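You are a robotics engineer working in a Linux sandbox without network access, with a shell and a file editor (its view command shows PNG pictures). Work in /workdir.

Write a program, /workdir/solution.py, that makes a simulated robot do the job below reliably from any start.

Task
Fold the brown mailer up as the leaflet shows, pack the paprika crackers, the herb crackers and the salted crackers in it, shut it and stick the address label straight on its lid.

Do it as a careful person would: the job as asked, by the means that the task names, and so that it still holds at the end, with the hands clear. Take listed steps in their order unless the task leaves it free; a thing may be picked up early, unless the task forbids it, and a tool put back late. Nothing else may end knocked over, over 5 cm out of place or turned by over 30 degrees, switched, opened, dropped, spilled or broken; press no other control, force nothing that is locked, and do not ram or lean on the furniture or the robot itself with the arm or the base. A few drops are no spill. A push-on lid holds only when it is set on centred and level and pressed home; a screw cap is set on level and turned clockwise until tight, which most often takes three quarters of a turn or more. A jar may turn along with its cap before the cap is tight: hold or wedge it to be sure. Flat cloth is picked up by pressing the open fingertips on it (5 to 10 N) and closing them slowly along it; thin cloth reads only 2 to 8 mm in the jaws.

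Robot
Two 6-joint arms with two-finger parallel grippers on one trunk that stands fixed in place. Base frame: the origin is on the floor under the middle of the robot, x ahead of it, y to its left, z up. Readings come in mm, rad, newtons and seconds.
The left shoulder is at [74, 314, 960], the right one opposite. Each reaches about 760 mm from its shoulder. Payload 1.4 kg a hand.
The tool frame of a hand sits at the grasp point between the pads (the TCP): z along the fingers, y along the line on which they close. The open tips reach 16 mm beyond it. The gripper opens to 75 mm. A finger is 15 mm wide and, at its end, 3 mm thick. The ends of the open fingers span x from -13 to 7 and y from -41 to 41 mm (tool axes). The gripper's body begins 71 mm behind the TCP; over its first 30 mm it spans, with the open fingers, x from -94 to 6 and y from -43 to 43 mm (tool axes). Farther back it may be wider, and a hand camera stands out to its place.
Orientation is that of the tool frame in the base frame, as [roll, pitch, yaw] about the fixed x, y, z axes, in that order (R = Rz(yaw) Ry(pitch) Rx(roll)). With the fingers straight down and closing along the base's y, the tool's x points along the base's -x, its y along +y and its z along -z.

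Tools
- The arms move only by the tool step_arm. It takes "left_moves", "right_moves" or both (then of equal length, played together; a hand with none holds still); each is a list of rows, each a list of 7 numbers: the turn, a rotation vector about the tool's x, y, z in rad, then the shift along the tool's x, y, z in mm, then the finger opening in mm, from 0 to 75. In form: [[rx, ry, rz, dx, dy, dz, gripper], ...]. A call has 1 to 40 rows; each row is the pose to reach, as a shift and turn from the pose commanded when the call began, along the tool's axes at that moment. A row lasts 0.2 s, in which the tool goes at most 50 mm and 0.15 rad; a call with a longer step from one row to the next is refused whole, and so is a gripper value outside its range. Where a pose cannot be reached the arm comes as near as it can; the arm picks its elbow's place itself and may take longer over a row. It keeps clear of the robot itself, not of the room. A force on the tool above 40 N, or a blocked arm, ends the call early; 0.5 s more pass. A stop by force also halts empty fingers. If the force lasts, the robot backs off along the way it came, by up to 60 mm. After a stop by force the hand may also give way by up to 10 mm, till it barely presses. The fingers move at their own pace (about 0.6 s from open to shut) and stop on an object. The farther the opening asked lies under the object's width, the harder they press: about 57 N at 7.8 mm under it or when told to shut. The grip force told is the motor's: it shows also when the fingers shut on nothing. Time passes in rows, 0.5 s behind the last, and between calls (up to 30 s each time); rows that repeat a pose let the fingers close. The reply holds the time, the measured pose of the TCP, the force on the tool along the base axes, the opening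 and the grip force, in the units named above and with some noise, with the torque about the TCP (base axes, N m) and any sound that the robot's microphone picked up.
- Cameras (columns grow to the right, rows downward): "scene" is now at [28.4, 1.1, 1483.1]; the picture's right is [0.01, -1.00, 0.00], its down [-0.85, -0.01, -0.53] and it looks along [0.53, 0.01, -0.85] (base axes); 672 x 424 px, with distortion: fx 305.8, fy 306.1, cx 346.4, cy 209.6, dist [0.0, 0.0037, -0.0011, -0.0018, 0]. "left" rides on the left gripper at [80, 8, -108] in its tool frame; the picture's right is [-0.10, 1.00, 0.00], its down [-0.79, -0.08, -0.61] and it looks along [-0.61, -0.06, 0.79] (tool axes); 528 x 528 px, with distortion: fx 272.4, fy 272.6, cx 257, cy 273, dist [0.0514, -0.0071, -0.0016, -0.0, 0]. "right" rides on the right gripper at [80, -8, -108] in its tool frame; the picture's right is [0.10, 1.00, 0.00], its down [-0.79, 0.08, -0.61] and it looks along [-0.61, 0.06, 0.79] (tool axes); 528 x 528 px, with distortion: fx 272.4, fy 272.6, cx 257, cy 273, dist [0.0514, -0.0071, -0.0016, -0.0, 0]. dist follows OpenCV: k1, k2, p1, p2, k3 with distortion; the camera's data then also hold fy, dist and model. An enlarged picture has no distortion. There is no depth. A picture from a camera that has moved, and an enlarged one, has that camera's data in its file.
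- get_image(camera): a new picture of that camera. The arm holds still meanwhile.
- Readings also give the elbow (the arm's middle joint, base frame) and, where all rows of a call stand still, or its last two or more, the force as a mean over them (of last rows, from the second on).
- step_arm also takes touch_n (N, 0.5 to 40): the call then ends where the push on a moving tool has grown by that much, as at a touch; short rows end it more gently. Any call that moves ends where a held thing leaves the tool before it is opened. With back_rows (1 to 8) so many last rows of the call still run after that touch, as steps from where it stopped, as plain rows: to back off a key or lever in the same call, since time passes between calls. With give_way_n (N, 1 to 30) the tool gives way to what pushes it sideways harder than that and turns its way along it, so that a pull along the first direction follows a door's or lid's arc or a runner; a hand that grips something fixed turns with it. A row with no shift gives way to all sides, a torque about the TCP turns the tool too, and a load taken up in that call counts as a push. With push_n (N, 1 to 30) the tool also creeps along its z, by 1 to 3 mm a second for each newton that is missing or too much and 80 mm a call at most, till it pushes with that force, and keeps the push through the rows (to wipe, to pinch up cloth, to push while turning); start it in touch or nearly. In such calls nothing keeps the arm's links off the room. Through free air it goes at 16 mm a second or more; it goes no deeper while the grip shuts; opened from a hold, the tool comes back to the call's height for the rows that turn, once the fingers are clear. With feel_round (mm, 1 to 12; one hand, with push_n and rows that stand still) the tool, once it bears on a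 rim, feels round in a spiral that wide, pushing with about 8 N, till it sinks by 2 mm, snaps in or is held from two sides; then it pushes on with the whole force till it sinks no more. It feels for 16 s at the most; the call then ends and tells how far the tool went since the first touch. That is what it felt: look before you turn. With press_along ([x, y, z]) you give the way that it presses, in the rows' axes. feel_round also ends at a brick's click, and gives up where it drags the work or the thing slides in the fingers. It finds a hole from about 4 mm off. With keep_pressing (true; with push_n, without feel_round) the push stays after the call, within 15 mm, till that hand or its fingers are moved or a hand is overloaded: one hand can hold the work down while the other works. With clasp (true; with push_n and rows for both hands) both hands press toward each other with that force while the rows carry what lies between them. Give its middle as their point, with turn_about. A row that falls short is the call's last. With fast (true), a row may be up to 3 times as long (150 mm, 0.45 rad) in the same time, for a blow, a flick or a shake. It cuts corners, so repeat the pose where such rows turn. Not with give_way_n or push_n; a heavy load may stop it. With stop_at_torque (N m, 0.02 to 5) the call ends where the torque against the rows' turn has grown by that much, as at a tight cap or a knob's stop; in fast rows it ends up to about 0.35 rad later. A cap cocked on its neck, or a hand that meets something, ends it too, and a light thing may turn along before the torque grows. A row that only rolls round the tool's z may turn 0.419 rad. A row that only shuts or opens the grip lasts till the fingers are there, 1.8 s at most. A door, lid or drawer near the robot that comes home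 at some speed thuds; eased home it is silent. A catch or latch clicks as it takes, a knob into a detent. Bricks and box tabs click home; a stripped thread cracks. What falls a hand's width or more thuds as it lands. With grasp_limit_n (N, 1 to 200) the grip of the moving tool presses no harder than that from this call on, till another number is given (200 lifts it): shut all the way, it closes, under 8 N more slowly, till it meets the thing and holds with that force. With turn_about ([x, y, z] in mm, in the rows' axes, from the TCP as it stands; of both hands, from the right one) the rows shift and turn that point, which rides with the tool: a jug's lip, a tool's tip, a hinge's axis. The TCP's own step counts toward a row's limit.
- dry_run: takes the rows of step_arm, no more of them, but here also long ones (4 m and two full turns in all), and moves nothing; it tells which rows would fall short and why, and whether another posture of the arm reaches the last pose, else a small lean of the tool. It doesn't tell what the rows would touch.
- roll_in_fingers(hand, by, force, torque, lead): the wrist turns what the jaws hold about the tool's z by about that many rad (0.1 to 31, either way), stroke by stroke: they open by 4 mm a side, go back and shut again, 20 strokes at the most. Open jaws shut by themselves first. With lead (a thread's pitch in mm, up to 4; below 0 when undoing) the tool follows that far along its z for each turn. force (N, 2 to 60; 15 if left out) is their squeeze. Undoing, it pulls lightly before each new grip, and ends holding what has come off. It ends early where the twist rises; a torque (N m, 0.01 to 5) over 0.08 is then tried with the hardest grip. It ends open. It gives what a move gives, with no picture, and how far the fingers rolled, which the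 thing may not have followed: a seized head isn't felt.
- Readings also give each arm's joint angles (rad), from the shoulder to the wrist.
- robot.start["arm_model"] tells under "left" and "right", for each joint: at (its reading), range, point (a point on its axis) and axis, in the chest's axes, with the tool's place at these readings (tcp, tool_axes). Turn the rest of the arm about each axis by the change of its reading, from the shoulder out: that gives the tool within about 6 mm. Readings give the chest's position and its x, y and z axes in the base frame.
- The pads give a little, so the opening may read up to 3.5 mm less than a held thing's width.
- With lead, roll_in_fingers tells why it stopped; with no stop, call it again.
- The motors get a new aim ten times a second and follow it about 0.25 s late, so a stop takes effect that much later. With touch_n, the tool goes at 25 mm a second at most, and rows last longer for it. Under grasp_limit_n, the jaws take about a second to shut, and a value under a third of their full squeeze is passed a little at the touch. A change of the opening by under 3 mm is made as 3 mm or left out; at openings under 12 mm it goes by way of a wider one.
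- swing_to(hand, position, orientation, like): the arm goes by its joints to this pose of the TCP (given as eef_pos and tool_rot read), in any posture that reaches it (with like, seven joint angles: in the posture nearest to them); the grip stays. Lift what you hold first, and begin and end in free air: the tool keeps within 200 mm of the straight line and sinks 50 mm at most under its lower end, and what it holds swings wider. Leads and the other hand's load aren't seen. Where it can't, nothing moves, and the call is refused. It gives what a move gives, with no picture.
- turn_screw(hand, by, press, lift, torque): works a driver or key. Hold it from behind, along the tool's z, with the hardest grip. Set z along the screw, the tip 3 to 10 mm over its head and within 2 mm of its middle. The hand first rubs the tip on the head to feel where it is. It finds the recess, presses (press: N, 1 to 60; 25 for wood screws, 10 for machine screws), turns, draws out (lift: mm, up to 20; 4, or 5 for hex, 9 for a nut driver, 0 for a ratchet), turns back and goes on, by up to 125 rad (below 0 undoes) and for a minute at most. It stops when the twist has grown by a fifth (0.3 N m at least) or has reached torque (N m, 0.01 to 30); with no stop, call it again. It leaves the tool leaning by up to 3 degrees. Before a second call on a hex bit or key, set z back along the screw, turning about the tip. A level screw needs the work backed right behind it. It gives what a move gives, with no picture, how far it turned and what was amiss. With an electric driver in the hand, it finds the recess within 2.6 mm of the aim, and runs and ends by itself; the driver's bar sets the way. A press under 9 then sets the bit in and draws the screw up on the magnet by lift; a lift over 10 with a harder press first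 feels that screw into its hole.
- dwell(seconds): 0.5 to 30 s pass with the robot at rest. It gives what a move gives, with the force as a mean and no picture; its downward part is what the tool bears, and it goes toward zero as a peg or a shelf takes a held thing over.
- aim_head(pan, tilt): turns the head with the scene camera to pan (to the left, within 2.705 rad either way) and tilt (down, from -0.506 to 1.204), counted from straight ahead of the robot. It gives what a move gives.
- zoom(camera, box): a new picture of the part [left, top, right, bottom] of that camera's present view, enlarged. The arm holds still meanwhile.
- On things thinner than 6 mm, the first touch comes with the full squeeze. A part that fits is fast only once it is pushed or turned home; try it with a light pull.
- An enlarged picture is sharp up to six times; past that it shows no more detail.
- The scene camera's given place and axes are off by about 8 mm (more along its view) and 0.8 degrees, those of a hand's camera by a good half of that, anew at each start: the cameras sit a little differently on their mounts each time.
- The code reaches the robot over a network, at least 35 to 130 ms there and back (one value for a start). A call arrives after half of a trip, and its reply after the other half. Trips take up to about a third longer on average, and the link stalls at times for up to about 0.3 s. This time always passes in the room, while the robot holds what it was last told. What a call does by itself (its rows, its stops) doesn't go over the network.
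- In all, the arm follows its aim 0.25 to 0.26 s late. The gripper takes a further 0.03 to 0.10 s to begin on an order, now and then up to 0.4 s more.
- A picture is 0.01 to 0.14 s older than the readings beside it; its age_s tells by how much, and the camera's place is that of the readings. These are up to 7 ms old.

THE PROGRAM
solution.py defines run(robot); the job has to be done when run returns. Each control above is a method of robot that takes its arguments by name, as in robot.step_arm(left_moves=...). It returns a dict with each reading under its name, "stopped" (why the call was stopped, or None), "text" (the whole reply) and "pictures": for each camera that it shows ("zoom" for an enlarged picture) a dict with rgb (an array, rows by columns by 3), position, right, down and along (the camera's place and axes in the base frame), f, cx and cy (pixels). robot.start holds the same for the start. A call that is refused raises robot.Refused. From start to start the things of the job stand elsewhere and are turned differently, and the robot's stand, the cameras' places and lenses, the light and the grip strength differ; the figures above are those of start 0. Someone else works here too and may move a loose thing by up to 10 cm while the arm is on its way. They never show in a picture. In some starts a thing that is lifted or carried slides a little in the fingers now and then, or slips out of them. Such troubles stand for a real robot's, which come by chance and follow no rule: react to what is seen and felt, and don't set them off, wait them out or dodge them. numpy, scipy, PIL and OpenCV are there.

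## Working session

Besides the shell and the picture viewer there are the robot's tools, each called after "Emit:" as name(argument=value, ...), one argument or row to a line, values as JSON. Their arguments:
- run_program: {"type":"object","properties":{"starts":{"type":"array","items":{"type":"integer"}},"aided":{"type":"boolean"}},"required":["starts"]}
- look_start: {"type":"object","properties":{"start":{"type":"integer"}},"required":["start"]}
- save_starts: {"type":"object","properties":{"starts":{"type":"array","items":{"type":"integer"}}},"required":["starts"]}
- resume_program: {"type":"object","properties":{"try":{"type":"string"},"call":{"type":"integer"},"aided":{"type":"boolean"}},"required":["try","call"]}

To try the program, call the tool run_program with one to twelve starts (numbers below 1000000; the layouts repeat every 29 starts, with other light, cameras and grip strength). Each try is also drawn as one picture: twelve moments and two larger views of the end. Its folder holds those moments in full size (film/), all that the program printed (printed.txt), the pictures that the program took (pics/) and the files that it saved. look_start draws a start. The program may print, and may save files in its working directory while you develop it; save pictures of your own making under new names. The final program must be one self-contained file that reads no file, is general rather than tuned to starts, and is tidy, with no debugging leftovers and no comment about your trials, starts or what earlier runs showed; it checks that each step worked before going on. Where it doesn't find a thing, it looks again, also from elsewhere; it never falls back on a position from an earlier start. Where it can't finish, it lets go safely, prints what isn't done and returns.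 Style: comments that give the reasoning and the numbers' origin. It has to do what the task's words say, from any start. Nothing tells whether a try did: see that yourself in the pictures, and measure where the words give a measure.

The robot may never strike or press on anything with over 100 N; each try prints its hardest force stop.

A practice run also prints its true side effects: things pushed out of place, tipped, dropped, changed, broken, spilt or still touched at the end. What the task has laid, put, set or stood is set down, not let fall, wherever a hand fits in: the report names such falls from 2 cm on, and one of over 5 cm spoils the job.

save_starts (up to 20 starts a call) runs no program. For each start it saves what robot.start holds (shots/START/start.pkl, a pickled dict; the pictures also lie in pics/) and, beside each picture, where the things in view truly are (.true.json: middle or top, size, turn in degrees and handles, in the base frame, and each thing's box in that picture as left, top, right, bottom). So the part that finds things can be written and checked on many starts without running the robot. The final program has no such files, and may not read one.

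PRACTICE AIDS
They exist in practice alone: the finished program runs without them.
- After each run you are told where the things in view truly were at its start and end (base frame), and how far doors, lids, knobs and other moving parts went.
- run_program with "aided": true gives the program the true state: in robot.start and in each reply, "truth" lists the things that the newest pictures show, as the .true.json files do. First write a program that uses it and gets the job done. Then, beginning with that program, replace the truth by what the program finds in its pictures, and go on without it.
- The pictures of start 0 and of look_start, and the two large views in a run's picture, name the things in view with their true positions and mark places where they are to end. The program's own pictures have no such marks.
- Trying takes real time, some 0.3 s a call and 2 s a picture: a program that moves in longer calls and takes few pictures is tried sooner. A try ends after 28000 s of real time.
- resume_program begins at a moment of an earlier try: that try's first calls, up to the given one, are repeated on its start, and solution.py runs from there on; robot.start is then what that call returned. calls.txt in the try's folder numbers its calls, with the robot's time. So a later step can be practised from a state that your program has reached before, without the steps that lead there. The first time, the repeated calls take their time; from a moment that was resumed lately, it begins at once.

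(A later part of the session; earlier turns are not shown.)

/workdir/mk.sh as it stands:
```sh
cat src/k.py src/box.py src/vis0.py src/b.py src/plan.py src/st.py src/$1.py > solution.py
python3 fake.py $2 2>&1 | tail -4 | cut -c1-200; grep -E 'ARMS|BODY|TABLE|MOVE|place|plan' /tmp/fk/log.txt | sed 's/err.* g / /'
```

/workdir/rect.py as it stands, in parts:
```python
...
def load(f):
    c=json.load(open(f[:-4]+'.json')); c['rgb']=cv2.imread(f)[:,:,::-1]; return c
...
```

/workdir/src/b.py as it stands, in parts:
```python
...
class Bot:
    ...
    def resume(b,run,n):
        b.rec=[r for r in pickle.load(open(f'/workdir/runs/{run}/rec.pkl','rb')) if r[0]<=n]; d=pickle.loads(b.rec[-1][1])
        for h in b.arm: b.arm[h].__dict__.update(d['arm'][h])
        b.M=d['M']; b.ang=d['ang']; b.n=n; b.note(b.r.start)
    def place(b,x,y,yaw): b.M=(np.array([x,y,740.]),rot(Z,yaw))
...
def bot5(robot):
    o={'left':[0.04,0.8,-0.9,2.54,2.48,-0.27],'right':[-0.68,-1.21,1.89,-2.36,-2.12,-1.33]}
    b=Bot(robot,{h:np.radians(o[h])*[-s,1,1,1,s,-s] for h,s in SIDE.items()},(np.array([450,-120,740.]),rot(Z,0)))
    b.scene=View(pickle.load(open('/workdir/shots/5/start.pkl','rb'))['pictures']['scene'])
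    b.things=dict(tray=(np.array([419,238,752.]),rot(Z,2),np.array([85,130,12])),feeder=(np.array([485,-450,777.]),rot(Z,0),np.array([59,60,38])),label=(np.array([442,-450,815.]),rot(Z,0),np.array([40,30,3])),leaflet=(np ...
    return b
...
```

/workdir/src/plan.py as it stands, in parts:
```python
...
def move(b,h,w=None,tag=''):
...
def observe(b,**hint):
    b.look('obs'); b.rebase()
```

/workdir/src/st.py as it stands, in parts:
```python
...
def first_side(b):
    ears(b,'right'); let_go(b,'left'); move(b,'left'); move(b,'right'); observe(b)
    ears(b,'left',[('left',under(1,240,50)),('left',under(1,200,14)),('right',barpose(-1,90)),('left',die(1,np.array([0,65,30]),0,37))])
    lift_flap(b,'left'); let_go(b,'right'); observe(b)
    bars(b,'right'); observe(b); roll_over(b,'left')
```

```bash
cd /workdir && cat src/b.py src/plan.py
```

```text
import pickle
from PIL import Image
LOG=open('log.txt','w')
def log(*a): print(*a,file=LOG,flush=True)
PLAY=np.radians([0.16,0.7,0.43,0.24,0.33,0.27]); KP=np.array([80,80,80,10,10,10.])
def at(P=None,R=None,g=None,F=(0,0,0),M=(0,0,0)): return (P,R,g,np.r_[F,M].astype(float))
class Arm:
    def __init__(a,name,off): a.name=name; a.s=SIDE[name]; a.off=np.array(off); a.g=75
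    def sync(a,q): a.qc=q.copy(); a.qd=q.copy(); a.sg=np.zeros(6); a.W=np.zeros(6)
class Bot:
    """waypoints are at(tip, R, grip, force, moment) in the mailer frame (origin on the table)"""
    def __init__(b,robot,off,M):
        b.r=robot; b.last=robot.start; b.M=M; b.n=0; b.rec=[]; b.edge=285; b.truth=[]; b.ang={}
        b.arm={h:Arm(h,off[h]) for h in off}
        for h,a in b.arm.items(): a.sync(b.q(h)); a.g=b.last[h+'_grip_width']
    def q(b,h):
        R=Rotation.from_euler('xyz',b.last[h+'_tool_rot']).as_matrix(); return ik(SIDE[h],b.last[h+'_eef_pos']+16*R[:,2],R)[0]
    def true(b,h,q):
        P,R,_,_=fk(SIDE[h],q+b.arm[h].off); C,Rm=b.M; return Rm.T@(P-C),Rm.T@R
    def pose(b,h): return b.true(h,b.q(h))
    def aim(b,h): return b.true(h,b.arm[h].qd)
    def solve(b,h,P,R):
        C,Rm=b.M; q,sl=ik(SIDE[h],C+Rm@P,Rm@R)
        if sl<0.01: raise RuntimeError(f'unreachable {h} {P} {np.degrees(q)}')
        return q-b.arm[h].off
    def path(b,h,way,v,w):
        a=b.arm[h]; P,R=b.aim(h); out=[]; g,q,sg,W,qc=a.g,a.qd,a.sg,a.W,a.qc
        for P1,R1,g1,W1 in way:
            P1=P if P1 is None else np.asarray(P1,float); R1=R if R1 is None else R1; g=g if g1 is None else g1
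            rv=logr(R.T@R1); n=max(1,int(np.ceil(max(np.linalg.norm(P1-P)/v,np.linalg.norm(rv)/w,np.linalg.norm((W1-W)[:3])/5))))
            for k in range(1,n+1):
                q1=b.solve(h,P+(P1-P)*k/n,R@rodr(rv*k/n)); sg=np.clip(sg+(q1-q)/np.radians(0.08),-1,1); q=q1; Wk=W+(W1-W)*k/n
                p,r,pts,axs=fk(a.s,q); tau=np.cross(axs,p-pts)@(b.M[1]@Wk[:3])/1000+axs@(b.M[1]@Wk[3:])
                c=q+PLAY*sg+tau/KP; out+=[(x,g,q,sg,Wk) for x in b.split(a,qc,c)]; qc=c
            P,R,W=P1,R1,W1
        return out
    def split(b,a,q0,q1):
        for m in range(1,80):
            qs=np.linspace(q0,q1,m+1); P,R,_,_=fk(a.s,qs); P=P-16*R[...,2]
            if np.linalg.norm(np.diff(P,axis=0),axis=1).max()<48 and np.linalg.norm(logr(np.swapaxes(R[:-1],1,2)@R[1:]),axis=1).max()<.145 and np.abs(q1-q0).max()/m<.25: return list(qs[1:])
    def swing(b,tag='',**to):
        ps={}
        for h,(P,R,g,_) in to.items():
            a=b.arm[h]; q=b.solve(h,np.asarray(P,float),R); sg=np.sign(q-a.qd)
            ps[h]=[(x,a.g if g is None else g,x-PLAY*sg,sg,np.zeros(6)) for x in b.split(a,a.qc,q+PLAY*sg)]
        return b.play(ps,tag)
    def resync(b,h):
        a=b.arm[h]; P,R,_,_=fk(a.s,a.qd)
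        b.last=b.r.swing_to(hand=h,position=(P-16*R[:,2]).tolist(),orientation=Rotation.from_matrix(R).as_euler('xyz').tolist(),like=to_robot(a.s,a.qd).tolist()); b.n+=1; a.sync(a.qd); b.save()
    def go(b,left=None,right=None,v=35,w=0.11,tag='',**kw):
        return b.play({h:b.path(h,wy,v,w) for h,wy in (('left',left),('right',right)) if wy},tag,**kw)
    def check(b,ps,n):
        B={h:body(a.s,np.array([p[2] for p in ps[h]] if h in ps else [a.qd]*n)+a.off,a.g) for h,a in b.arm.items()}; o=[]
        (C1,r1),(C2,r2)=B.values(); d=(np.linalg.norm(C1[:,:,None]-C2[:,None],axis=-1)-r1[:,None]-r2).min((1,2))
        if d.min()<12: o.append('ARMS %.0f@%d/%d'%(d.min(),d.argmin(),n))
        for h in ps:
            C,r=B[h]; d=boxgap(C,r,[0,0,500],[162,400,360]).min(1)
            if d.min()<5: o.append('BODY %.0f@%d/%d'%(d.min(),d.argmin(),n))
            far=np.minimum(np.linalg.norm(C-C[:,:1],axis=-1),np.linalg.norm(C-C[:,len(FINGER),None],axis=-1))>30; d=np.where(far,boxgap(C,r,[b.edge+400,0,700],[400,900,43]),99).min(1)
            if d.min()<2: o.append('TABLE %.0f@%d/%d'%(d.min(),d.argmin(),n))
        return o
    def play(b,ps,tag='',**kw):
        n=max(len(p) for p in ps.values())
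        for h in ps: ps[h]+=[ps[h][-1]]*(n-len(ps[h]))
        warn=b.check(ps,n)
        for i in range(0,n,40):
            args={}
            for h,p in ps.items():
                a=b.arm[h]; P,R,_,_=fk(a.s,np.array([a.qc]+[x[0] for x in p[i:i+40]])); P=P-16*R[...,2]
                args[h+'_moves']=np.c_[logr(R[0].T@R[1:]),(P[1:]-P[0])@R[0],[x[1] for x in p[i:i+40]]].tolist()
            b.last=b.r.step_arm(**args,**kw); b.n+=1
            for h,p in ps.items(): a=b.arm[h]; a.qc,a.g,a.qd,a.sg,a.W=p[i:i+40][-1]
            short=[h for h in ps if any(k.startswith(h+' hand out of reach') for k in b.last)]
            if b.last['stopped'] or short:
                for h in (b.arm if b.last['stopped'] else short): b.arm[h].sync(b.q(h)); b.arm[h].stale=True
                break
        b.save()
        extra=[l[:150] for l in b.last['text'].split('\n') if l and not l.startswith(('left_','right_','time','chest','head','stops so','left joints','right joints','truth'))]
        for h in ps:
            P,R=b.pose(h); q,r=b.true(h,ps[h][-1][2])
            if tag or extra or warn: log(b.n,f"{tag} t={b.last['time']:.0f} {h[0]} err",P-q,np.degrees(logr(R@r.T)),'F',np.round(b.M[1].T@b.last[h+'_ft_force']).astype(int),'M',np.round(100*b.M[1].T@b.last[h+'_moment']).astype(int),'g',b.last[h+'_grip_width'],*extra,*warn)
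        b.note(b.last,tag)
        return b.last
    def note(b,r,show=True):
        b.truth=r.get('truth') or b.truth; o=[]; b.ang=getattr(b,'ang',{})
        for t in r.get('truth',[]):
            if 'now' in t: k=''.join(w[0] for w in t['name'].split()[2:]); b.ang[k]=t['now']; o.append(k+'=%.0f'%t['now'])
            elif t['name']=='brown mailer': o.append(' box '+str(np.round(b.M[1].T@(np.array(t['centre'])-b.M[0])).astype(int))+' yaw %.0f tilt %.0f'%(t['yaw']+90,t['tilt']))
        if show and o: log('      ',*sorted(x for x in o if not x.endswith(('=0','=-0'))))
    def save(b):
        b.rec.append((b.n,pickle.dumps(dict(arm={h:a.__dict__ for h,a in b.arm.items()},M=b.M,ang=getattr(b,'ang',{})))))
        pickle.dump(b.rec,open('rec.pkl','wb'))
    def resume(b,run,n):
        b.rec=[r for r in pickle.load(open(f'/workdir/runs/{run}/rec.pkl','rb')) if r[0]<=n]; d=pickle.loads(b.rec[-1][1])
        for h in b.arm: b.arm[h].__dict__.update(d['arm'][h])
        b.M=d['M']; b.ang=d['ang']; b.n=n; b.note(b.r.start)
    def place(b,x,y,yaw): b.M=(np.array([x,y,740.]),rot(Z,yaw))
    def rebase(b):
        t=[t for t in b.truth if t['name']=='brown mailer']
        if t: b.place(*t[0]['centre'][:2],t[0]['yaw']+90); log(b.n,'rebase',b.M[0],t[0]['yaw']+90)
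        b.save()
    def look(b,tag='',cam='scene',c=(30,0,40),half=200):
        if cam=='scene':
            u=b.scene.proj(b.M[0]+b.M[1]@np.array(c,float)); k=half*0.36
            r=b.r.zoom(camera='scene',box=[float(x) for x in (u[0]-k,u[1]-k*.63,u[0]+k,u[1]+k*.63)])
        else: r=b.r.get_image(camera=cam)
        b.n+=1; (tag!='obs') and Image.fromarray(list(r['pictures'].values())[0]['rgb']).save(f'v{b.n:03d}_{tag}.png'); b.note(r,False); b.save()
def bot5(robot):
    o={'left':[0.04,0.8,-0.9,2.54,2.48,-0.27],'right':[-0.68,-1.21,1.89,-2.36,-2.12,-1.33]}
    b=Bot(robot,{h:np.radians(o[h])*[-s,1,1,1,s,-s] for h,s in SIDE.items()},(np.array([450,-120,740.]),rot(Z,0)))
    b.scene=View(pickle.load(open('/workdir/shots/5/start.pkl','rb'))['pictures']['scene'])
    b.things=dict(tray=(np.array([419,238,752.]),rot(Z,2),np.array([85,130,12])),feeder=(np.array([485,-450,777.]),rot(Z,0),np.array([59,60,38])),label=(np.array([442,-450,815.]),rot(Z,0),np.array([40,30,3])),leaflet=(np.array([860,-120,840.]),rot(Z,0),np.array([60,150,100]))); b.edge=280
    return b
def wallax(e,th):
    t=np.radians(th); return np.array([e*56.5,0,1.4]),np.array([e*np.cos(t),0,np.sin(t)]),np.array([-e*np.sin(t),0,np.cos(t)])
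def earpose(e,th,be,psi,var,s=1,h=24,a=18,back=0,side=0):
    o,r,n=wallax(e,th); be,p=np.radians([be,psi]); E=np.cos(be)*Y*s+np.sin(be)*n; m=-np.sin(be)*Y*s+np.cos(be)*n
    z=-(np.cos(p)*E+np.sin(p)*r); x=var*(np.cos(p)*r-np.sin(p)*E)
    return o+s*94.8*Y+h*r+a*E-back*z+side*m, np.stack([x,np.cross(z,x),z],-1)
def wallpose(e,th,y,lean,h=28,back=0,side=0,var=1):
    o,r,n=wallax(e,th); p=np.radians(lean); z=-(np.cos(p)*r+np.sin(p)*Y)
    return o+y*Y+h*r-back*z+side*n, frame(z,var*n)
def ori(az,tilt,spin): return rot(Z,az)@rot(Y,tilt)@rot(Z,spin-az)@DOWN
def moved(w,R,o=0*Z,t=0): return (o+R@(w[0]-o)+t,R@w[1],*w[2:])
def other(h): return 'left' if h=='right' else 'right'
G=np.array([(a,t,sp) for t in (0,20,35,45,55) for a in (range(-180,180,20) if t else [0]) for sp in range(-180,180,20)],float)
RG=ori(*G.T)
NF=len(FINGER); KEY=np.r_[0,5,10,20,23,NF+np.array([0,5,10,20,23]),2*NF:2*NF+len(PALM)+9]
def roomgap(b,s,q,g,table=True):
    B,r=body(s,q,g); tips=np.minimum(np.linalg.norm(B-B[...,:1,:],axis=-1),np.linalg.norm(B-B[...,NF,None,:],axis=-1))<35
    c=np.minimum(np.where(tips|(not table),99,boxgap(B,r,[b.edge+400,0,700],[400,900,43])),boxgap(B,r,[0,0,500],[162,400,360]))
    for C,R,half in b.things.values(): c=np.minimum(c,boxgap((B-C)@R,r,0,half))
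    return c.min(-1),B,r
def armgap(b,h,B,r,w=None):
    o=b.arm[other(h)]; C,rc=body(o.s,(o.qd+o.off) if w is None else w,o.g)
    return (np.linalg.norm(B[...,KEY,None,:]-C[...,None,KEY,:],axis=-1)-r[KEY,None]-rc[KEY]).min((-1,-2))-10
def gap(b,h,q,g,pts):
    s=SIDE[h]; c,B,r=roomgap(b,s,q,g); P,R,_,_=fk(s,q); pts=pts@b.M[1].T+b.M[0]; d=np.linalg.norm(B[...,-9:,None,:]-pts[::5],axis=-1).min(-1)-r[-9:]
    return np.min([c,armgap(b,h,B,r),handgap(P,R,g,pts),d.min(-1)],0)
def reach(b,h,P,R): return ik(SIDE[h],P@b.M[1].T+b.M[0],b.M[1]@R)
def route(b,h,stations,Rs=RG,names=G,pref=0,want=12):
    turn=np.degrees(np.arccos(np.clip((Rs.reshape(-1,9)@Rs.reshape(-1,9).T-1)/2,-1,1))); turn=(turn**2/100+turn/10).astype(np.float32); cl=[]
    for P,g,pts in stations:
        q,sl=reach(b,h,np.broadcast_to(P(Rs) if callable(P) else P,(len(Rs),3)),Rs); ok=sl>.12; c=np.full(len(Rs),-50.); c[ok]=gap(b,h,q[ok],g,pts); cl.append(c)
    cost=[np.maximum(0,want-c)**2+pref for c in cl]; tot=cost[0]; back=[]
    for c in cost[1:]: t=tot[:,None]+turn; back.append(t.argmin(0)); tot=t.min(0)+c
    i=[tot.argmin()]
    for k in back[::-1]: i.append(k[i[-1]])
    i=i[::-1]; log('route',int(tot.min()),*['/'.join('%d'%x for x in names[j])+':%d'%c[j] for j,c in zip(i,cl)])
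    return Rs[i]
def parkq(s): return ik(s,np.array([270,s*330,1010.]),rot(Y,-15)@DOWN)[0]
def move(b,h,w=None,tag=''):
    a=b.arm[h]; s=a.s; q0=a.qd+a.off; q1=parkq(s) if w is None else b.solve(h,np.asarray(w[0],float),w[1])+a.off; g=a.g if w is None or w[2] is None else w[2]
    N=[q0,q1,parkq(s)]
    for q in (q0,q1):
        P,R,_,_=fk(s,q); k,sl=ik(s,P+np.array([50*Z,-60*R[:,2],120*Z-30*R[:,2],60*Z+70*s*Y,90*Z-70*X,200*Z-60*X]),R); N+=list(k[sl>.05])
    N=np.array(N); i,j=np.triu_indices(len(N),1); t=np.linspace(0,1,14)[:,None]; Q=N[i,None]*(1-t)+N[j,None]*t
    L=np.linalg.norm(np.diff(fk(s,Q)[0],axis=1),axis=-1).sum(1)+60*np.abs(N[i]-N[j]).max(1); pts=cloud(b.ang)
    c=np.array([gap(b,h,x,max(g,a.g),pts) for x in Q]); D=np.zeros((len(N),len(N))); D[i,j]=20+L*(1+(np.maximum(0,25-c)**2).mean(1)/15+50*(c[:,1:-1].min(1)<3))
    pre=dijkstra(D,directed=False,indices=1,return_predecessors=True)[1]; k=0; rows=[]; qc=a.qc; q=a.qd; worst=99
    while k!=1:
        worst=min(worst,c[(i==min(k,pre[k]))&(j==max(k,pre[k]))][0,1:-1].min())
        k=pre[k]; sg=np.sign(N[k]-a.off-q); q=N[k]-a.off; rows+=[(x,a.g if pre[k]!=1 and k!=1 else g,x-PLAY*sg,sg,np.zeros(6)) for x in b.split(a,qc,q+PLAY*sg)]; qc=q+PLAY*sg
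    if worst<8: log('MOVE',h,tag,'gap %.0f'%worst)
    b.play({h:rows},tag)
    if getattr(a,'stale',False): b.resync(h); a.stale=False
def best_place(b,poses,ang,yaws,xs=range(320,441,20),dys=(-60,-40,-20,0,20,40,60),want=20,pairs=()):
    C=np.array([(x,b.M[0][1]+dy,a) for x in xs for dy in dys for a in yaws],float); O=np.c_[C[:,:2],0*C[:,0]+740]; Rz=rot(Z,C[:,2]); K={'way':np.linalg.norm(O-b.M[0],axis=1)*.05+.3*np.abs(C[:,2]-np.mean(yaws))}
    Qs=[]
    for k,(h,(P,R,g,_)) in enumerate(poses):
        q,sl=ik(SIDE[h],O+Rz@P,Rz@R); c,B,r=roomgap(b,SIDE[h],q,g,False); K['gap%d'%k]=np.maximum(0,want-c)**2*.3; K['ik%d'%k]=np.maximum(0,.3-sl)**2*3000+1e3*(sl<.05); Qs.append(B[:,KEY])
    for i,j in pairs: K['arms%d%d'%(i,j)]=np.maximum(0,25-(np.linalg.norm(Qs[i][:,:,None]-Qs[j][:,None],axis=-1)-r[KEY,None]-r[KEY]).min((1,2)))**2*.3
    pts=O[:,None]+cloud(ang)[::2]@np.swapaxes(Rz,1,2)
    for n,(c,R,half) in b.things.items(): K[n]=np.maximum(0,15-boxgap((pts-c)@R,0,0,half).min(1))**2*3
    front=O[:,0]-56.5*np.abs(Rz[:,0,0])-98*np.abs(Rz[:,0,1]); K['edge']=np.maximum(0,b.edge+5-front)**2
    k=sum(K.values()).argmin(); log('place',C[k],*['%s=%d'%(n,v[k]) for n,v in K.items() if v[k]>3]); return C[k]
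def observe(b,**hint):
    b.look('obs'); b.rebase()
```

```bash
cd /workdir && cat src/st.py src/e14.py
```

```text
def both(f): return {h:f(s) for h,s in SIDE.items()}
def push_out(b,to):
    R=rot(Y,-12)@DOWN; P=lambda s,x,z: np.array([x,s*188,z])
    for h,s in SIDE.items(): move(b,h,at(P(s,70,50),R,0))
    b.go(**both(lambda s:[at(P(s,70,12))]))
    b.go(**both(lambda s:[at(P(s,70,1)),at(F=[0,0,-2]),at(P(s,60,1),F=[-1.5,0,-2])]),v=3,tag='touch')
    b.place(*to)
    b.go(**both(lambda s:[at(P(s,60,1),R,F=[-1.5,0,-2])]*2),v=12,tag='push')
    b.go(**both(lambda s:[at(P(s,68,15)),at(P(s,75,60))]))
def press(P,F): return [at(P)]+[at(P,F=[0,0,-f]) for f in np.arange(2,F+1,2.5)]
def holdpose(h,th=85,g=0,y=45,lean=30,hh=30,F=(0,0,0),M=(0,0,0),**k):
    s=SIDE[h]; return at(*wallpose(-1,th,s*y,s*lean,h=hh,var=s,**k),g,F,M)
def front_wall(b,yR=-38,t=17):
    RL=rot(X,-40)@rot(Z,-90)@DOWN; H=np.array([14,45,3.])
    R=rot(Y,-t)@rot(X,28)@rot(Z,90)@DOWN; m=R[:,1]*np.sign(R[0,1]); dn=rot(Y,-t)@-Z
    def B(th,f=0.,gap=0):
        o,r,n=wallax(-1,th); return at(o+57.5*r-1.4*n+yR*Y+dn*24+m*(37.5-gap),R,75,n*3.5*min(th/12,1)-f*r)
    def A(th,load=1):
        o,r,n=wallax(-1,th); return at(o+40*r-1.4*n+yR*Y+m*37.5,R,75,load*4.5*n)
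    L=lambda f: at(F=[-f,0,-15])
    move(b,'left',at(H+Z*50,RL,50)); move(b,'right',at(B(0,0,12)[0]-dn*55,R,75))
    b.go(left=[at(H+Z*10)],right=[B(0,0,12)],v=15)
    b.go(left=press(H,15),v=3,tag='hold')
    b.go(right=[B(0),B(0,2),B(0,4),B(0,6),B(0,7)],left=[L(f) for f in (0,0,0,0,1,2,3)],v=4,tag='press')
    b.go(right=[B(th,f) for th,f in ((4,7),(8,7),(14,6.5))],v=4,tag='lift')
    b.go(right=[B(th,f) for th,f in ((22,5.5),(30,4.5))],v=4,tag='lift')
    b.go(right=[B(th,f) for th,f in ((45,2.5),(60,1))],left=[L(2)],v=5,tag='lift')
    b.go(right=[A(th) for th in (75,90,105,120,135)],v=8,tag='crease')
    b.go(right=[A(th,0) for th in (120,105,90,78)],left=[L(0)],tag='back')
    b.go(right=[holdpose('right',82,g) for g in (30,0,0,0,0,0)],v=10,tag='shut')
    b.go(left=[at(H),at(H+[0,30,60])],v=15); b.ang['fw']=82
def carry(b,h,to):
    P,R=b.aim(h); b.place(*to); b.go(**{h:[at(P,R)]},v=15,w=.05,tag='carried')
def take_wall(b,h,**k):
    move(b,h,holdpose(h,80,36,back=50,**k)); b.go(**{h:[holdpose(h,80,36,**k)]+[holdpose(h,82,0,**k)]*5+[holdpose(h,85,**k)]},v=12,tag='take wall'); b.ang['fw']=85
def let_go(b,h,back=50,g=30):
    P,R=b.aim(h); b.go(**{h:[at(P,R,g)]*3+[at(P-back*R[:,2])]},v=20)
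def crank_plan(b,e,psi,ths,var=-1,h=26,a=18):
    BE=np.arange(-40,61,5.); L=np.array([0,8,16,24.]); cost=[]
    for th in ths:
        PR=[earpose(e,th,be,psi,var,h=h,a=a) for be in BE]; P=np.array([p for p,_ in PR])[:,None]+L[:,None]*Z; R=np.array([r for _,r in PR])[:,None]
        q,sl=reach(b,'left',P,R); cost.append(np.abs(BE)[:,None]+L*(1 if th<115 else 10)+30*np.maximum(0,8-roomgap(b,1,q,3)[0])+3000*np.maximum(0,.1-sl))
    S=np.array([(x,y) for x in BE for y in L]); T=((S[:,None]-S)**2).sum(-1)*.1; tot=cost[0].ravel(); back=[]
    for c in cost[1:]: t=tot[:,None]+T; back.append(t.argmin(0)); tot=t.min(0)+c.ravel()
    i=[tot.argmin()]
    for k in back[::-1]: i.append(k[i[-1]])
    log('plan',tot.min(),S[i[::-1]].T.tolist())
    return S[i[::-1]]
def back_wall(b,psi=30,roll=14,top=132):
    o=wallax(-1,0)[0]; piv=np.array([0,-222,0.]); up=lambda w,k: moved(w,rot(X,roll*k),piv)
    ep=lambda k,th,g,be=5,**kw: up(moved(at(*earpose(1,th,be,psi,-1,h=30,a=20,**kw),g),rot(Y,5*k),o),k)
    poses=[('right',up(holdpose('right',75),1)),('left',ep(1,0,56,back=60)),('right',holdpose('right')),('left',ep(0,45,0,15)),('left',moved(ep(0,90,0,0),np.eye(3),t=15*Z)),('left',moved(ep(0,top,0,-8),np.eye(3),t=10*Z))]
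    carry(b,'right',best_place(b,poses,dict(fw=80),range(0,41,5),pairs=[(0,1),(2,3)]))
    H=at(*b.aim('right')); observe(b)
    H=at(*b.aim('right')); b.go(right=[up(moved(H,rot(Y,-7),o),1)],tag='roll')
    move(b,'left',ep(1,0,56,back=60)); b.go(left=[ep(1,0,56)],v=12,tag='fork'); b.look('fork',cam='left')
    b.go(left=[ep(1,0,0)]*5,tag='shut')
    b.go(left=[ep(k,45-45*k,0,10-5*k) for k in (.75,.5,.25,0)],right=[up(H,k) for k in (.75,.5,.25,0)],tag='down'); b.ang['bw']=45
    let_go(b,'right'); move(b,'right')
    ths=np.r_[np.arange(45,top-5,10.),top]; S=crank_plan(b,1,psi,ths,h=30,a=20)
    def w(th,g=0,m=0.2,**k):
        be,lift=[np.interp(th,ths,S[:,i]) for i in (0,1)]; P,R=earpose(1,th,be,psi,-1,h=30,a=20,**k)
        return at(P+Z*lift,R,g,[0,0,-1.5*(lift<4)],[0,-m,0])
    b.go(left=[w(t) for t in ths[1:]],tag='crank'); b.look('top')
    b.go(left=[w(t,m=0) for t in np.linspace(top,75,6)[1:]],tag='back'); let_go(b,'left',70,26); b.ang['bw']=70
    move(b,'left'); observe(b)
def flap_in(b,h,name,r,a,top=155):
    s=SIDE[h]; flat=('base',)+tuple(n+k for n in 'lr' if b.ang.get(n+'ow',0)<10 for k in ('ow','wt','iw')); ang=dict(b.ang)
    def tip(be,off=5):
        R,t=fold({**ang,name:be})[name]; return R@[r,s*a,-off]+t
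    def pts(be):
        A={**ang,name:be}; R,t=fold(A)[name]; return np.vstack([cloud(A,skip=(name,)+flat),(CLOUD[name]+[0,0,10])@R.T+t])
    BE=[0,25,50,75,100,120,140,top,130,100]
    st=[(tip(0,14)+[0,s*40,40],0,pts(0)),(tip(0,14),0,pts(0))]+[(tip(be),0,pts(be)) for be in BE]+[(tip(85,18),0,pts(80)),(tip(85,18)+[0,s*30,30],0,pts(80))]
    W=[at(x[0],R,0) for x,R in zip(st,route(b,h,st))]
    move(b,h,W[0]); b.go(**{h:W[1:2]},v=25); b.go(**{h:W[2:10]},v=12,tag='top'); b.go(**{h:W[10:]},v=20,tag='away'); b.ang[name]=80
def arc(s,c,r,a,off=3,x=0):
    a=np.radians(a); return np.array([x,s*(c[0]+r*np.cos(a)+off*np.sin(a)),c[1]+r*np.sin(a)-off*np.cos(a)])
def ears(b,h,extra=()):
    s=SIDE[h]; o=other(h); take_wall(b,o)
    poses=[(o,holdpose(o))]+[(h,at([x,s*y,z],ori(s*az,t,s*sp),0)) for x,y,z,az,t,sp in ((80,173,60,80,40,10),(75,133,20,80,45,10),(35,70,25,135,55,25),(-70,133,20,120,55,-80),(-30,65,20,85,55,-90))]
    carry(b,o,best_place(b,poses+list(extra),b.ang,range(-30,31,10),pairs=[(0,3),(0,5)])); b.go(**{o:[at(F=[0,0,-3])]}); observe(b)
    for e in (1,-1): flap_in(b,h,h[0]+'fb'[e>0]+'e',e*74.5,133)
def under(s,y,z): return at([0,s*y,z],rot(X,-s*48)@rot(Y,-15)@DOWN,0)
def lift_flap(b,h,roll=9,piv=130,back=True):
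    s=SIDE[h]; o=other(h); H=at(*b.aim(o)); A=lambda a,off=5: at(arc(s,(98.2,1.4),102,a,off))
    move(b,h,under(s,255,95)); b.go(**{o:[moved(H,rot(X,s*roll),np.array([0,-s*piv,0]))]},tag='roll')
    b.go(**{h:[under(s,240,50),under(s,200,14)]},v=20,tag='under')
    b.go(**{h:[A(a) for a in (15,25,35)],o:[H,at(F=[0,0,-3])]},v=20,tag='35')
    b.go(**{h:[A(a) for a in (45,60,75,90)]},v=15,tag='90')
    b.go(**{h:[A(a) for a in (75,60,45,35)]+[under(s,225,70)]},v=25,tag='back'); b.ang[h[0]+'ow']=40
def barpose(s,th,f=0,up=0):
    o,r,n=wallax(1,th); p=o+45*r+45*n; return at([0,s*74,p[2]+up],rot(X,-s*48)@rot(Z,-s*90)@DOWN,max(2*p[0]-5,0),[0,0,-f])
def bars(b,h,F=10):
    s=SIDE[h]; move(b,h,barpose(s,55,0,45)); b.go(**{h:[barpose(s,55,0,8)]})
    b.go(**{h:[barpose(s,th,f) for th,f in ((55,0),(60,1),(65,2),(70,2.5),(75,3),(80,3.5),(85,4),(90,5),(92,F),(92,F))]},v=3,tag='bars'); b.look('bars')
def die(s,p,tilt,g=56,F=(0,0,0)):
    R=rot(X,-s*tilt)@rot(Y,-15)@DOWN; return at(p+R[:,1]*s*g/2,R,g,F)
def roll_over(b,h):
    s=SIDE[h]; P=lambda y,z: np.array([0,s*y,z]); A=lambda a,tilt,off=3: die(s,arc(s,(98.2,1.4),102,a,off),tilt)
    move(b,h,die(s,P(225,100),35)); b.go(**{h:[die(s,P(215,65),35),A(33,35)]},v=25)
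    b.go(**{h:[A(a,35) for a in (50,62,75,90)]},v=15,tag='90')
    B=lambda a,tilt: die(s,arc(s,(96,60),45,90+a),tilt,F=-2.5*P(np.cos(np.radians(a)),np.sin(np.radians(a))))
    b.go(**{h:[B(a,35-a*.25) for a in (15,30,45,60)]},v=10,tag='60')
    b.go(**{h:[B(a,35-a*.25) for a in (75,90,100)]},v=8,tag='flat'); b.look('flat')
    K=lambda y,z,tilt,out=102: die(s,P(y,z),tilt,(out-y)/np.cos(np.radians(tilt)),(0,0,-2))
    b.go(**{h:[K(54,46,8,106),K(59,38,5,104),K(65,30,2)]},v=5,tag='down'); b.look('down')
    b.go(**{h:[K(y,30,0) for y in (69,73,77,81,85)]},v=5,tag='close'); b.look('close')
    b.go(**{h:[at(P(95,30),g=0)]*5},tag='squeeze'); b.look('squeeze')
def first_side(b):
    ears(b,'right'); let_go(b,'left'); move(b,'left'); move(b,'right'); observe(b)
    ears(b,'left',[('left',under(1,240,50)),('left',under(1,200,14)),('right',barpose(-1,90)),('left',die(1,np.array([0,65,30]),0,37))])
    lift_flap(b,'left'); let_go(b,'right'); observe(b)
    bars(b,'right'); observe(b); roll_over(b,'left')
def run(robot):
    b=bot5(robot); b.resume('040_start5',7)
    front_wall(b); back_wall(b); first_side(b)
```

Emit:
resume_program(
  try="040_start5",
  call=7,
  aided=true,
)

```text
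start 5: the program crashed; ended at 47 s after 15 calls; force stops 0; side effects: none; picture: runs/041_start5/film.png
truly, at the start (base frame, mm): brown mailer middle [450.0, -120.0, 741.0], turned -90.0 degrees; paprika crackers middle [415.0, 313.0, 753.0], turned -174.0 degrees; brown mailer inside top [454.0, -120.0, 743.0], turned -90.0 degrees; herb crackers middle [419.0, 238.0, 753.0], turned 179.0 degrees; salted crackers middle [422.0, 163.0, 753.0], turned -175.0 degrees; address label middle [442.0, -450.0, 815.0], turned -90.0 degrees; brown mailer right front ear middle [366.0, -240.0, 741.0], turned to -0.0 degrees (shut 90.0, open 0.0); brown mailer front wall middle [365.0, -120.0, 741.0], turned to 0.0 degrees (shut 90.0, open 0.0); brown mailer right outer wall middle [450.0, -248.0, 741.0], turned to -0.0 degrees (shut 90.0, open 0.0); brown mailer right wall top middle [450.0, -280.0, 741.0], turned to 0.0 degrees (shut 90.0, open 0.0); brown mailer right inner wall middle [450.0, -312.0, 741.0], turned to 0.0 degrees (shut 90.0, open 0.0); brown mailer left front ear middle [366.0, 0.0, 741.0], turned to -0.0 degrees (shut 90.0, open 0.0); brown mailer right back ear middle [534.0, -240.0, 741.0], turned to 0.0 degrees (shut 90.0, open 0.0); brown mailer back wall middle [536.0, -120.0, 741.0], turned to -0.0 degrees (shut 90.0, open 0.0); brown mailer left outer wall middle [450.0, 8.0, 741.0], turned to -0.0 degrees (shut 90.0, open 0.0); brown mailer left wall top middle [450.0, 40.0, 741.0], turned to 0.0 degrees (shut 90.0, open 0.0)
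truly, at the end (base frame, mm): brown mailer middle [398.0, -115.0, 741.0], turned -85.0 degrees; paprika crackers middle [416.0, 315.0, 753.0], turned -175.0 degrees; brown mailer inside top [402.0, -115.0, 743.0], turned -85.0 degrees; herb crackers middle [419.0, 240.0, 753.0], turned 178.0 degrees; salted crackers middle [421.0, 165.0, 753.0], turned -176.0 degrees; brown mailer right front ear middle [326.0, -242.0, 751.0], turned to 0.0 degrees (shut 90.0, open 0.0); brown mailer left outer wall middle [387.0, 12.0, 742.0], turned to 0.5 degrees (shut 90.0, open 0.0); brown mailer left wall top middle [384.0, 44.0, 742.0], turned to 0.2 degrees (shut 90.0, open 0.0); brown mailer right outer wall middle [409.0, -242.0, 742.0], turned to 0.1 degrees (shut 90.0, open 0.0); brown mailer left front ear middle [305.0, -3.0, 751.0], turned to 0.0 degrees (shut 90.0, open 0.0); brown mailer left back ear middle [471.0, 12.0, 742.0], turned to 0.3 degrees (shut 90.0, open 0.0); brown mailer front wall middle [315.0, -122.0, 752.0], turned to 20.4 degrees (shut 90.0, open 0.0); brown mailer right wall top middle [412.0, -274.0, 742.0], turned to 0.0 degrees (shut 90.0, open 0.0); brown mailer left inner wall middle [381.0, 76.0, 743.0], turned to 0.3 degrees (shut 90.0, open 0.0); brown mailer back wall middle [483.0, -107.0, 742.0], turned to 0.0 degrees (shut 90.0, open 0.0); brown mailer right inner wall middle [415.0, -306.0, 742.0], turned to 0.0 degrees (shut 90.0, open 0.0)
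truly, parts that move: brown mailer right front ear turns from 90 (shut) to 0 (open) degrees: -0 at the start, -0 to -0 on the way, 0 at the end; brown mailer front wall turns from 90 (shut) to 0 (open) degrees: 0 at the start, 0 to 30.1 on the way, 20.4 at the end; brown mailer right outer wall turns from 90 (shut) to 0 (open) degrees: -0 at the start, -0 to 0.1 on the way, 0.1 at the end; brown mailer right wall top turns from 90 (shut) to 0 (open) degrees: 0 at the start, 0 to 0 on the way, 0 at the end; brown mailer right inner wall turns from 90 (shut) to 0 (open) degrees: 0 at the start, 0 to 0 on the way, 0 at the end; brown mailer left front ear turns from 90 (shut) to 0 (open) degrees: -0 at the start, -0 to -0 on the way, 0 at the end; brown mailer right back ear turns from 90 (shut) to 0 (open) degrees: 0 at the start, 0 to 0 on the way, 0 at the end; brown mailer back wall turns from 90 (shut) to 0 (open) degrees: -0 at the start, -0 to -0 on the way, 0 at the end
Traceback (most recent call last):
  File "solution.py", line 418, in run
    front_wall(b); back_wall(b); first_side(b)
                   ~~~~~~~~~^^^
  File "solution.py", line 357, in back_wall
    move(b,'left',ep(1,0,56,back=60)); b.go(left=[ep(1,0,56)],v=12,tag='fork'); b.look('fork',cam='left')
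    ~~~~^^^^^^^^^^^^^^^^^^^^^^^^^^^^^
  File "solution.py", line 276, in move
    a=b.arm[h]; s=a.s; q0=a.qd+a.off; q1=parkq(s) if w is None else b.solve(h,np.asarray(w[0],float),w[1])+a.off; g=a.g if w is None or w[2] is None else w[2]
                                                                    ~~~~~~~^^^^^^^^^^^^^^^^^^^^^^^^^^^^^^^
  File "solution.py", line 147, in solve
    if sl<0.01: raise RuntimeError(f'unreachable {h} {P} {np.degrees(q)}')
                ^^^^^^^^^^^^^^^^^^^^^^^^^^^^^^^^^^^^^^^^^^^^^^^^^^^^^^^^^^
RuntimeError: unreachable left [116.4 156.7  86.8] [-10.8  94.7 -76.2 118.8 -69.3  35.1]
```

```bash
cd /workdir && cat runs/041_start5/log.txt | cut -c1-240; ls runs/041_start5/film
```

```text
        box [0 0 2] yaw -1 tilt 0
11 hold t=26 l err [-3.7  2.9 -2.4] [0.8 0.5 0.1] F [-1  1 18] M [ -5 -11   7] g 49.7
        box [13  4  1] yaw 1 tilt 0
12 press t=28 l err [-6.9  2.9 -3.4] [ 1.1  1.1 -0.1] F [ 3  1 18] M [ -3 -23   5] g 49.7
12 press t=28 r err [14.3  5.5  9.7] [ 1.1 -3.1  0.2] F [-6 -1  0] M [-1 14  9] g 75.0
        box [13  4  1] yaw 1 tilt 0
13 lift t=30 r err [14.6  5.3  7.6] [ 0.9 -3.3  0.1] F [-6  0 -4] M [ 2 -8  5] g 75.0 ARMS 11@4/6
        box [14  4  1] yaw 1 tilt 0 fw=12
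14 lift t=32 r err [11.7  1.8  4.6] [ 0.1 -2.7  0. ] F [-3  0 -4] M [-2 -9  8] g 75.0
        box [15  3  2] yaw 2 tilt 0 fw=22
15 lift t=34 l err [-4.3  1.8 -2.4] [0.7 0.6 0. ] F [ 2  0 17] M [-7 -2 19] g 49.7
15 lift t=34 r err [-7.3 -0.8 -4.3] [-0.6  0.9  0.5] F [-4  1 -4] M [-2 -8  3] g 75.0
        box [15  3  1] yaw 2 tilt 0 fw=30
16 crease t=37 r err [-50.   -6.2 -21.3] [-0.7 10.6  0.5] F [-9  0  3] M [ 7 17  5] g 75.0
        box [21  3  1] yaw 5 tilt 0 fw=25 low=1
17 back t=38 l err [-1.1  3.  -2.2] [0.8 0.2 0.4] F [ 0  1 17] M [-7 14  2] g 49.5
17 back t=38 r err [-2.9 -1.9 -2.4] [ 0.1  0.7 -0.1] F [ 1 -1  0] M [0 4 1] g 74.6
        box [21  3  1] yaw 5 tilt 0 fw=20 low=1
18 shut t=41 r err [-3.8 -2.9 -3.5] [-0.3  0.6  0.1] F [-1  1  0] M [-2  0  0] g 0.0
        box [21  3  1] yaw 5 tilt 0 fw=20 low=1
place [ 380. -138.   15.] ik0=77 ik1=35 gap3=18 gap4=85 gap5=45
20 carried t=46 r err [ 0.1 -0.6 -0.8] [ 0.1  0.2 -0.1] F [-2  0  0] M [-3 -2 -1] g 0.0
        box [23 18  1] yaw 5 tilt 0 fw=20
21 rebase [ 398. -115.  740.] 5.0
22 roll t=47 r err [ 0.4 -0.7  0.9] [-0.2 -0.2  0.1] F [ 1  0 -1] M [-2  0  2] g 0.0
        box [0 0 1] yaw 5 tilt 0 fw=20
00_0s.png
01_6s.png
02_6s.png
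03_12s.png
04_17s.png
05_23s.png
06_23s.png
07_30s.png
08_37s.png
09_43s.png
10_43s.png
11_47s.png
```

View /workdir/runs/041_start5/film.png

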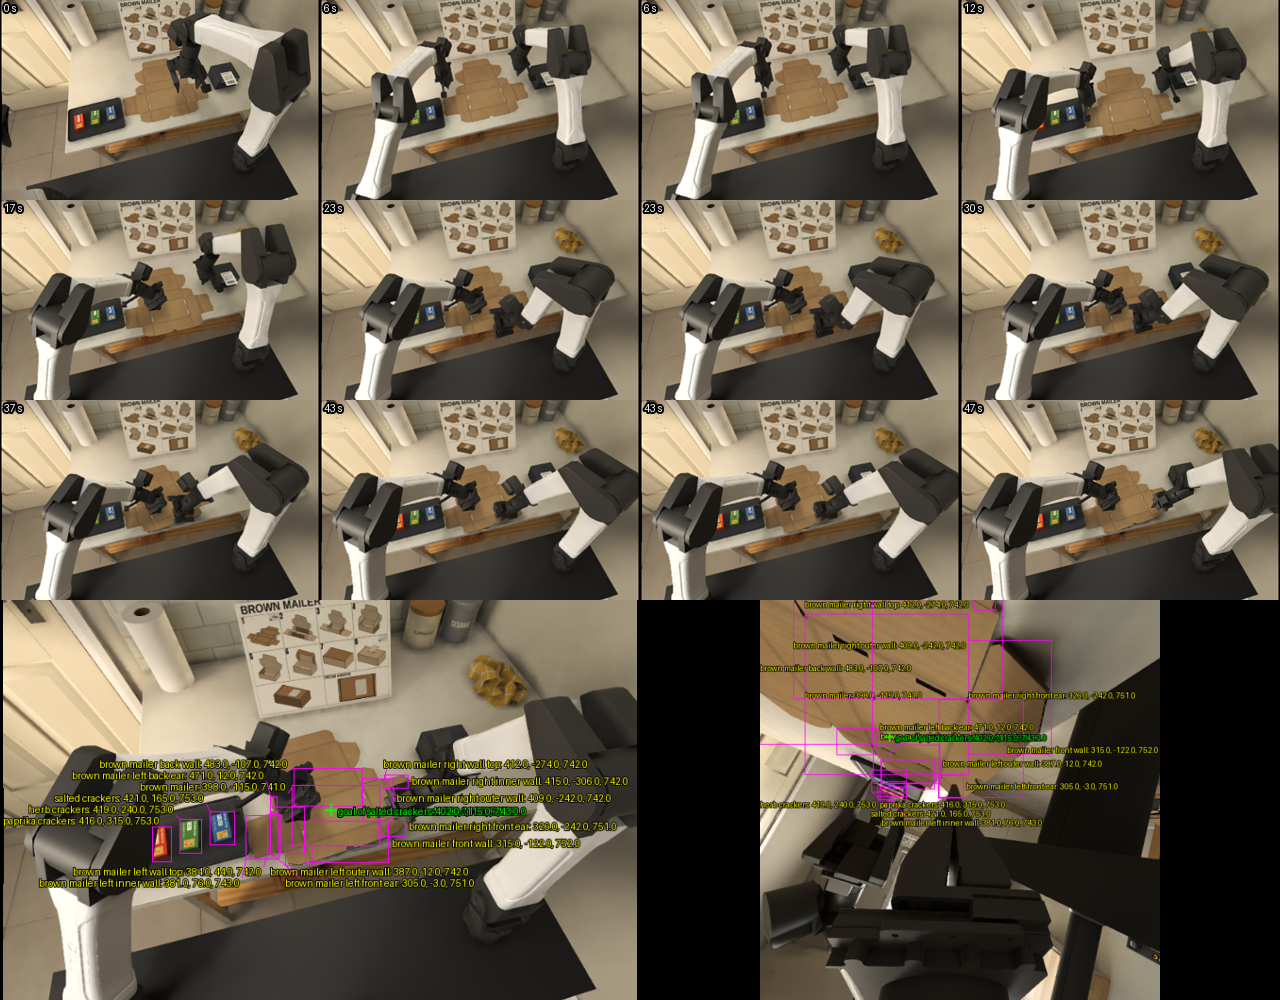

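```bash
cd /workdir && cat fake.py; tail -12 runs/033_start5/log.txt | cut -c1-220; sed -n 55,66p runs/033_start5/calls.txt | cut -c1-150; python3 -c "
import pickle
r=pickle.load(open('runs/033_start5/rec.pkl','rb'))
for n,d in r:
    if 58<=n<=63:
        d=pickle.loads(d); print(n,d.keys(),d.get('ang'),d['M'][0],{h:(a['g'],list(a)) for h,a in d['arm'].items()})
"; grep -n "lift\|press\|hold" runs/040_start5/log.txt | cut -c1-200; grep -A1 "lift\|press" runs/040_start5/log.txt | grep box
```

```text
import sys,os,pickle,numpy as np,runpy
os.makedirs('/tmp/fk',exist_ok=True); os.chdir('/tmp/fk')
g=runpy.run_path('/workdir/solution.py'); G=g['run'].__globals__
class Fake:
    Refused=Exception
    def __init__(s): s.start=pickle.load(open('/workdir/shots/%s/start.pkl'%(sys.argv[1] if len(sys.argv)>1 else 5),'rb'))
    def __getattr__(s,k): return lambda **kw: dict(s.start,text='',stopped=None,truth=[],pictures=dict(s.start['pictures'],zoom=s.start['pictures']['scene']))
B=G['Bot']; q0=B.q
B.q=lambda s,h: s.arm[h].qd if hasattr(s.arm[h],'qd') else q0(s,h)
B.look=lambda s,*a,**k: None
g['run'](Fake()); print('plan ok')
55 crank75 t=91 l err [-0.1 -4.9 13.5] [-1.3  1.  -0.1] F [2 1 3] M [ 43  29 -12] g 2.1
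        box [ -6 -13   2] yaw 20 tilt 0 bw=72 fw=80 l=-1 lbe=5 lfe=-1 llw=-3 low=1
56 crank105 t=92 l err [ 2.1 -9.6 13.2] [-2.6 -1.  -0.8] F [0 0 3] M [ 8 22 -4] g 2.1
        box [ -4 -13   2] yaw 14 tilt 0 bw=105 fw=80 l=-1 lfe=-1 llw=-7 low=1
57 crank135 t=94 l err [-3.5 -8.3  9.1] [-2.1 -0.6 -1.8] F [0 0 2] M [-12  15   8] g 2.1
        box [  5 -16   1] yaw 17 tilt 0 bw=135 fw=80 l=-1 lbe=-3 lfe=-1 llw=-10
58 crank152 t=96 l err [ -0.1 -15.2  27.7] [-5.5 -1.4 -1.6] F [-1  2  7] M [  5  56 -15] g 2.2
        box [ 10 -24  14] yaw 16 tilt 13 bw=139 fw=80 lbe=-5 lfe=-1 llw=-10 low=2
60 back t=99 l err [ 5.2 -6.3 10.6] [-1.7 -1.4 -0.4] F [-2  1  1] M [-25  -2   1] g 2.0
        box [  5 -17   2] yaw 21 tilt 0 bw=81 fw=79 l=-1 lbe=1 lfe=-1
61 off t=102 l err [ 0.6 -4.1  4.3] [-0.6 -0.4 -0.1] F [ 1 -1  0] M [-2  1  1] g 26.0
        box [  5 -17   1] yaw 21 tilt 0 l=-1 lbe=1 lfe=-1
55 90.7 s step_arm
56 92.5 s step_arm
57 94.2 s step_arm
58 95.6 s step_arm
59 95.7 s zoom
60 99.3 s step_arm
61 101.5 s step_arm
62 101.6 s zoom
58 dict_keys(['arm', 'M', 'ang']) {'riw': 0.4, 'rwt': 0.6, 'rfe': -5.1, 'liw': 0.0, 'row': 0.8, 'lwt': -0.1, 'rbe': 1.2, 'low': 0.4, 'lbe': -3.1, 'llw': -9.8, 'rlw': 0.0, 'fw': 79.5, 'bw': 134.8, 'lfe': -1.0, 'l': -0.9, 'tf': -0.0} [ 425. -120.  740.] {'left': (0, ['name', 's', 'off', 'g', 'qc', 'qd', 'sg', 'W']), 'right': (30, ['name', 's', 'off', 'g', 'qc', 'qd', 'sg', 'W'])}
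59 dict_keys(['arm', 'M', 'ang']) {'riw': 0.4, 'rwt': 0.6, 'rfe': -5.1, 'liw': 0.0, 'row': 0.8, 'lwt': -0.1, 'rbe': 1.2, 'low': 1.5, 'lbe': -4.7, 'llw': -10.3, 'rlw': 0.0, 'fw': 79.5, 'bw': 139.2, 'lfe': -1.0, 'l': -0.4, 'tf': -0.0} [ 425. -120.  740.] {'left': (0, ['name', 's', 'off', 'g', 'qc', 'qd', 'sg', 'W']), 'right': (30, ['name', 's', 'off', 'g', 'qc', 'qd', 'sg', 'W'])}
60 dict_keys(['arm', 'M', 'ang']) {'riw': 0.4, 'rwt': 0.6, 'rfe': -5.1, 'liw': 0.0, 'row': 0.8, 'lwt': -0.1, 'rbe': 1.2, 'low': 1.5, 'lbe': -4.7, 'llw': -10.3, 'rlw': 0.0, 'fw': 79.5, 'bw': 139.2, 'lfe': -1.0, 'l': -0.4, 'tf': -0.0} [ 425. -120.  740.] {'left': (0, ['name', 's', 'off', 'g', 'qc', 'qd', 'sg', 'W']), 'right': (30, ['name', 's', 'off', 'g', 'qc', 'qd', 'sg', 'W'])}
61 dict_keys(['arm', 'M', 'ang']) {'riw': 0.4, 'rwt': 0.6, 'rfe': -5.1, 'liw': 0.0, 'row': 0.8, 'lwt': -0.1, 'rbe': 1.2, 'low': 0.5, 'lbe': 1.2, 'llw': 0.5, 'rlw': 0.0, 'fw': 79.4, 'bw': 81.0, 'lfe': -1.0, 'l': -0.7, 'tf': -0.0} [ 425. -120.  740.] {'left': (26, ['name', 's', 'off', 'g', 'qc', 'qd', 'sg', 'W']), 'right': (30, ['name', 's', 'off', 'g', 'qc', 'qd', 'sg', 'W'])}
62 dict_keys(['arm', 'M', 'ang']) {'riw': 0.4, 'rwt': 0.6, 'rfe': -5.1, 'liw': 0.0, 'row': 0.8, 'lwt': -0.1, 'rbe': 1.2, 'low': 0.4, 'lbe': 1.2, 'llw': 0.5, 'rlw': 0.0, 'fw': 79.4, 'bw': 81.0, 'lfe': -1.0, 'l': -0.7, 'tf': -0.0} [ 425. -120.  740.] {'left': (26, ['name', 's', 'off', 'g', 'qc', 'qd', 'sg', 'W']), 'right': (30, ['name', 's', 'off', 'g', 'qc', 'qd', 'sg', 'W'])}
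8:11 hold t=25 l err [-3.5  2.5 -2.2] [ 0.8  0.5 -0.2] F [ 0  2 17] M [ -3 -22   5] g 59.5
10:12 press t=27 r err [4.1 0.3 3.4] [ 0.1 -0.9 -0.1] F [-4 -2 -1] M [2 4 8] g 75.0
12:13 lift t=31 r err [30.   5.5 18. ] [ 1.2 -6.8 -0.6] F [0 0 0] M [-1 -5 -1] g 74.6
        box [3 0 1] yaw 0 tilt 0
        box [10 -3  1] yaw 3 tilt 0 fw=2 lbe=1 low=1
```

```bash
cd /workdir && cat > src/e15.py <<'E'
def run(robot):
    b=bot5(robot); b.resume('033_start5',62); b.ang=dict(fw=80,bw=72); b.place(435,-134,21)
    move(b,'left'); move(b,'right'); observe(b); first_side(b)
E
bash mk.sh e15
```

```text
plan ok
place [ 360. -134.    0.] way=3 gap1=46 ik1=21 gap2=32 ik4=25
place [ 340. -154.    0.]
```

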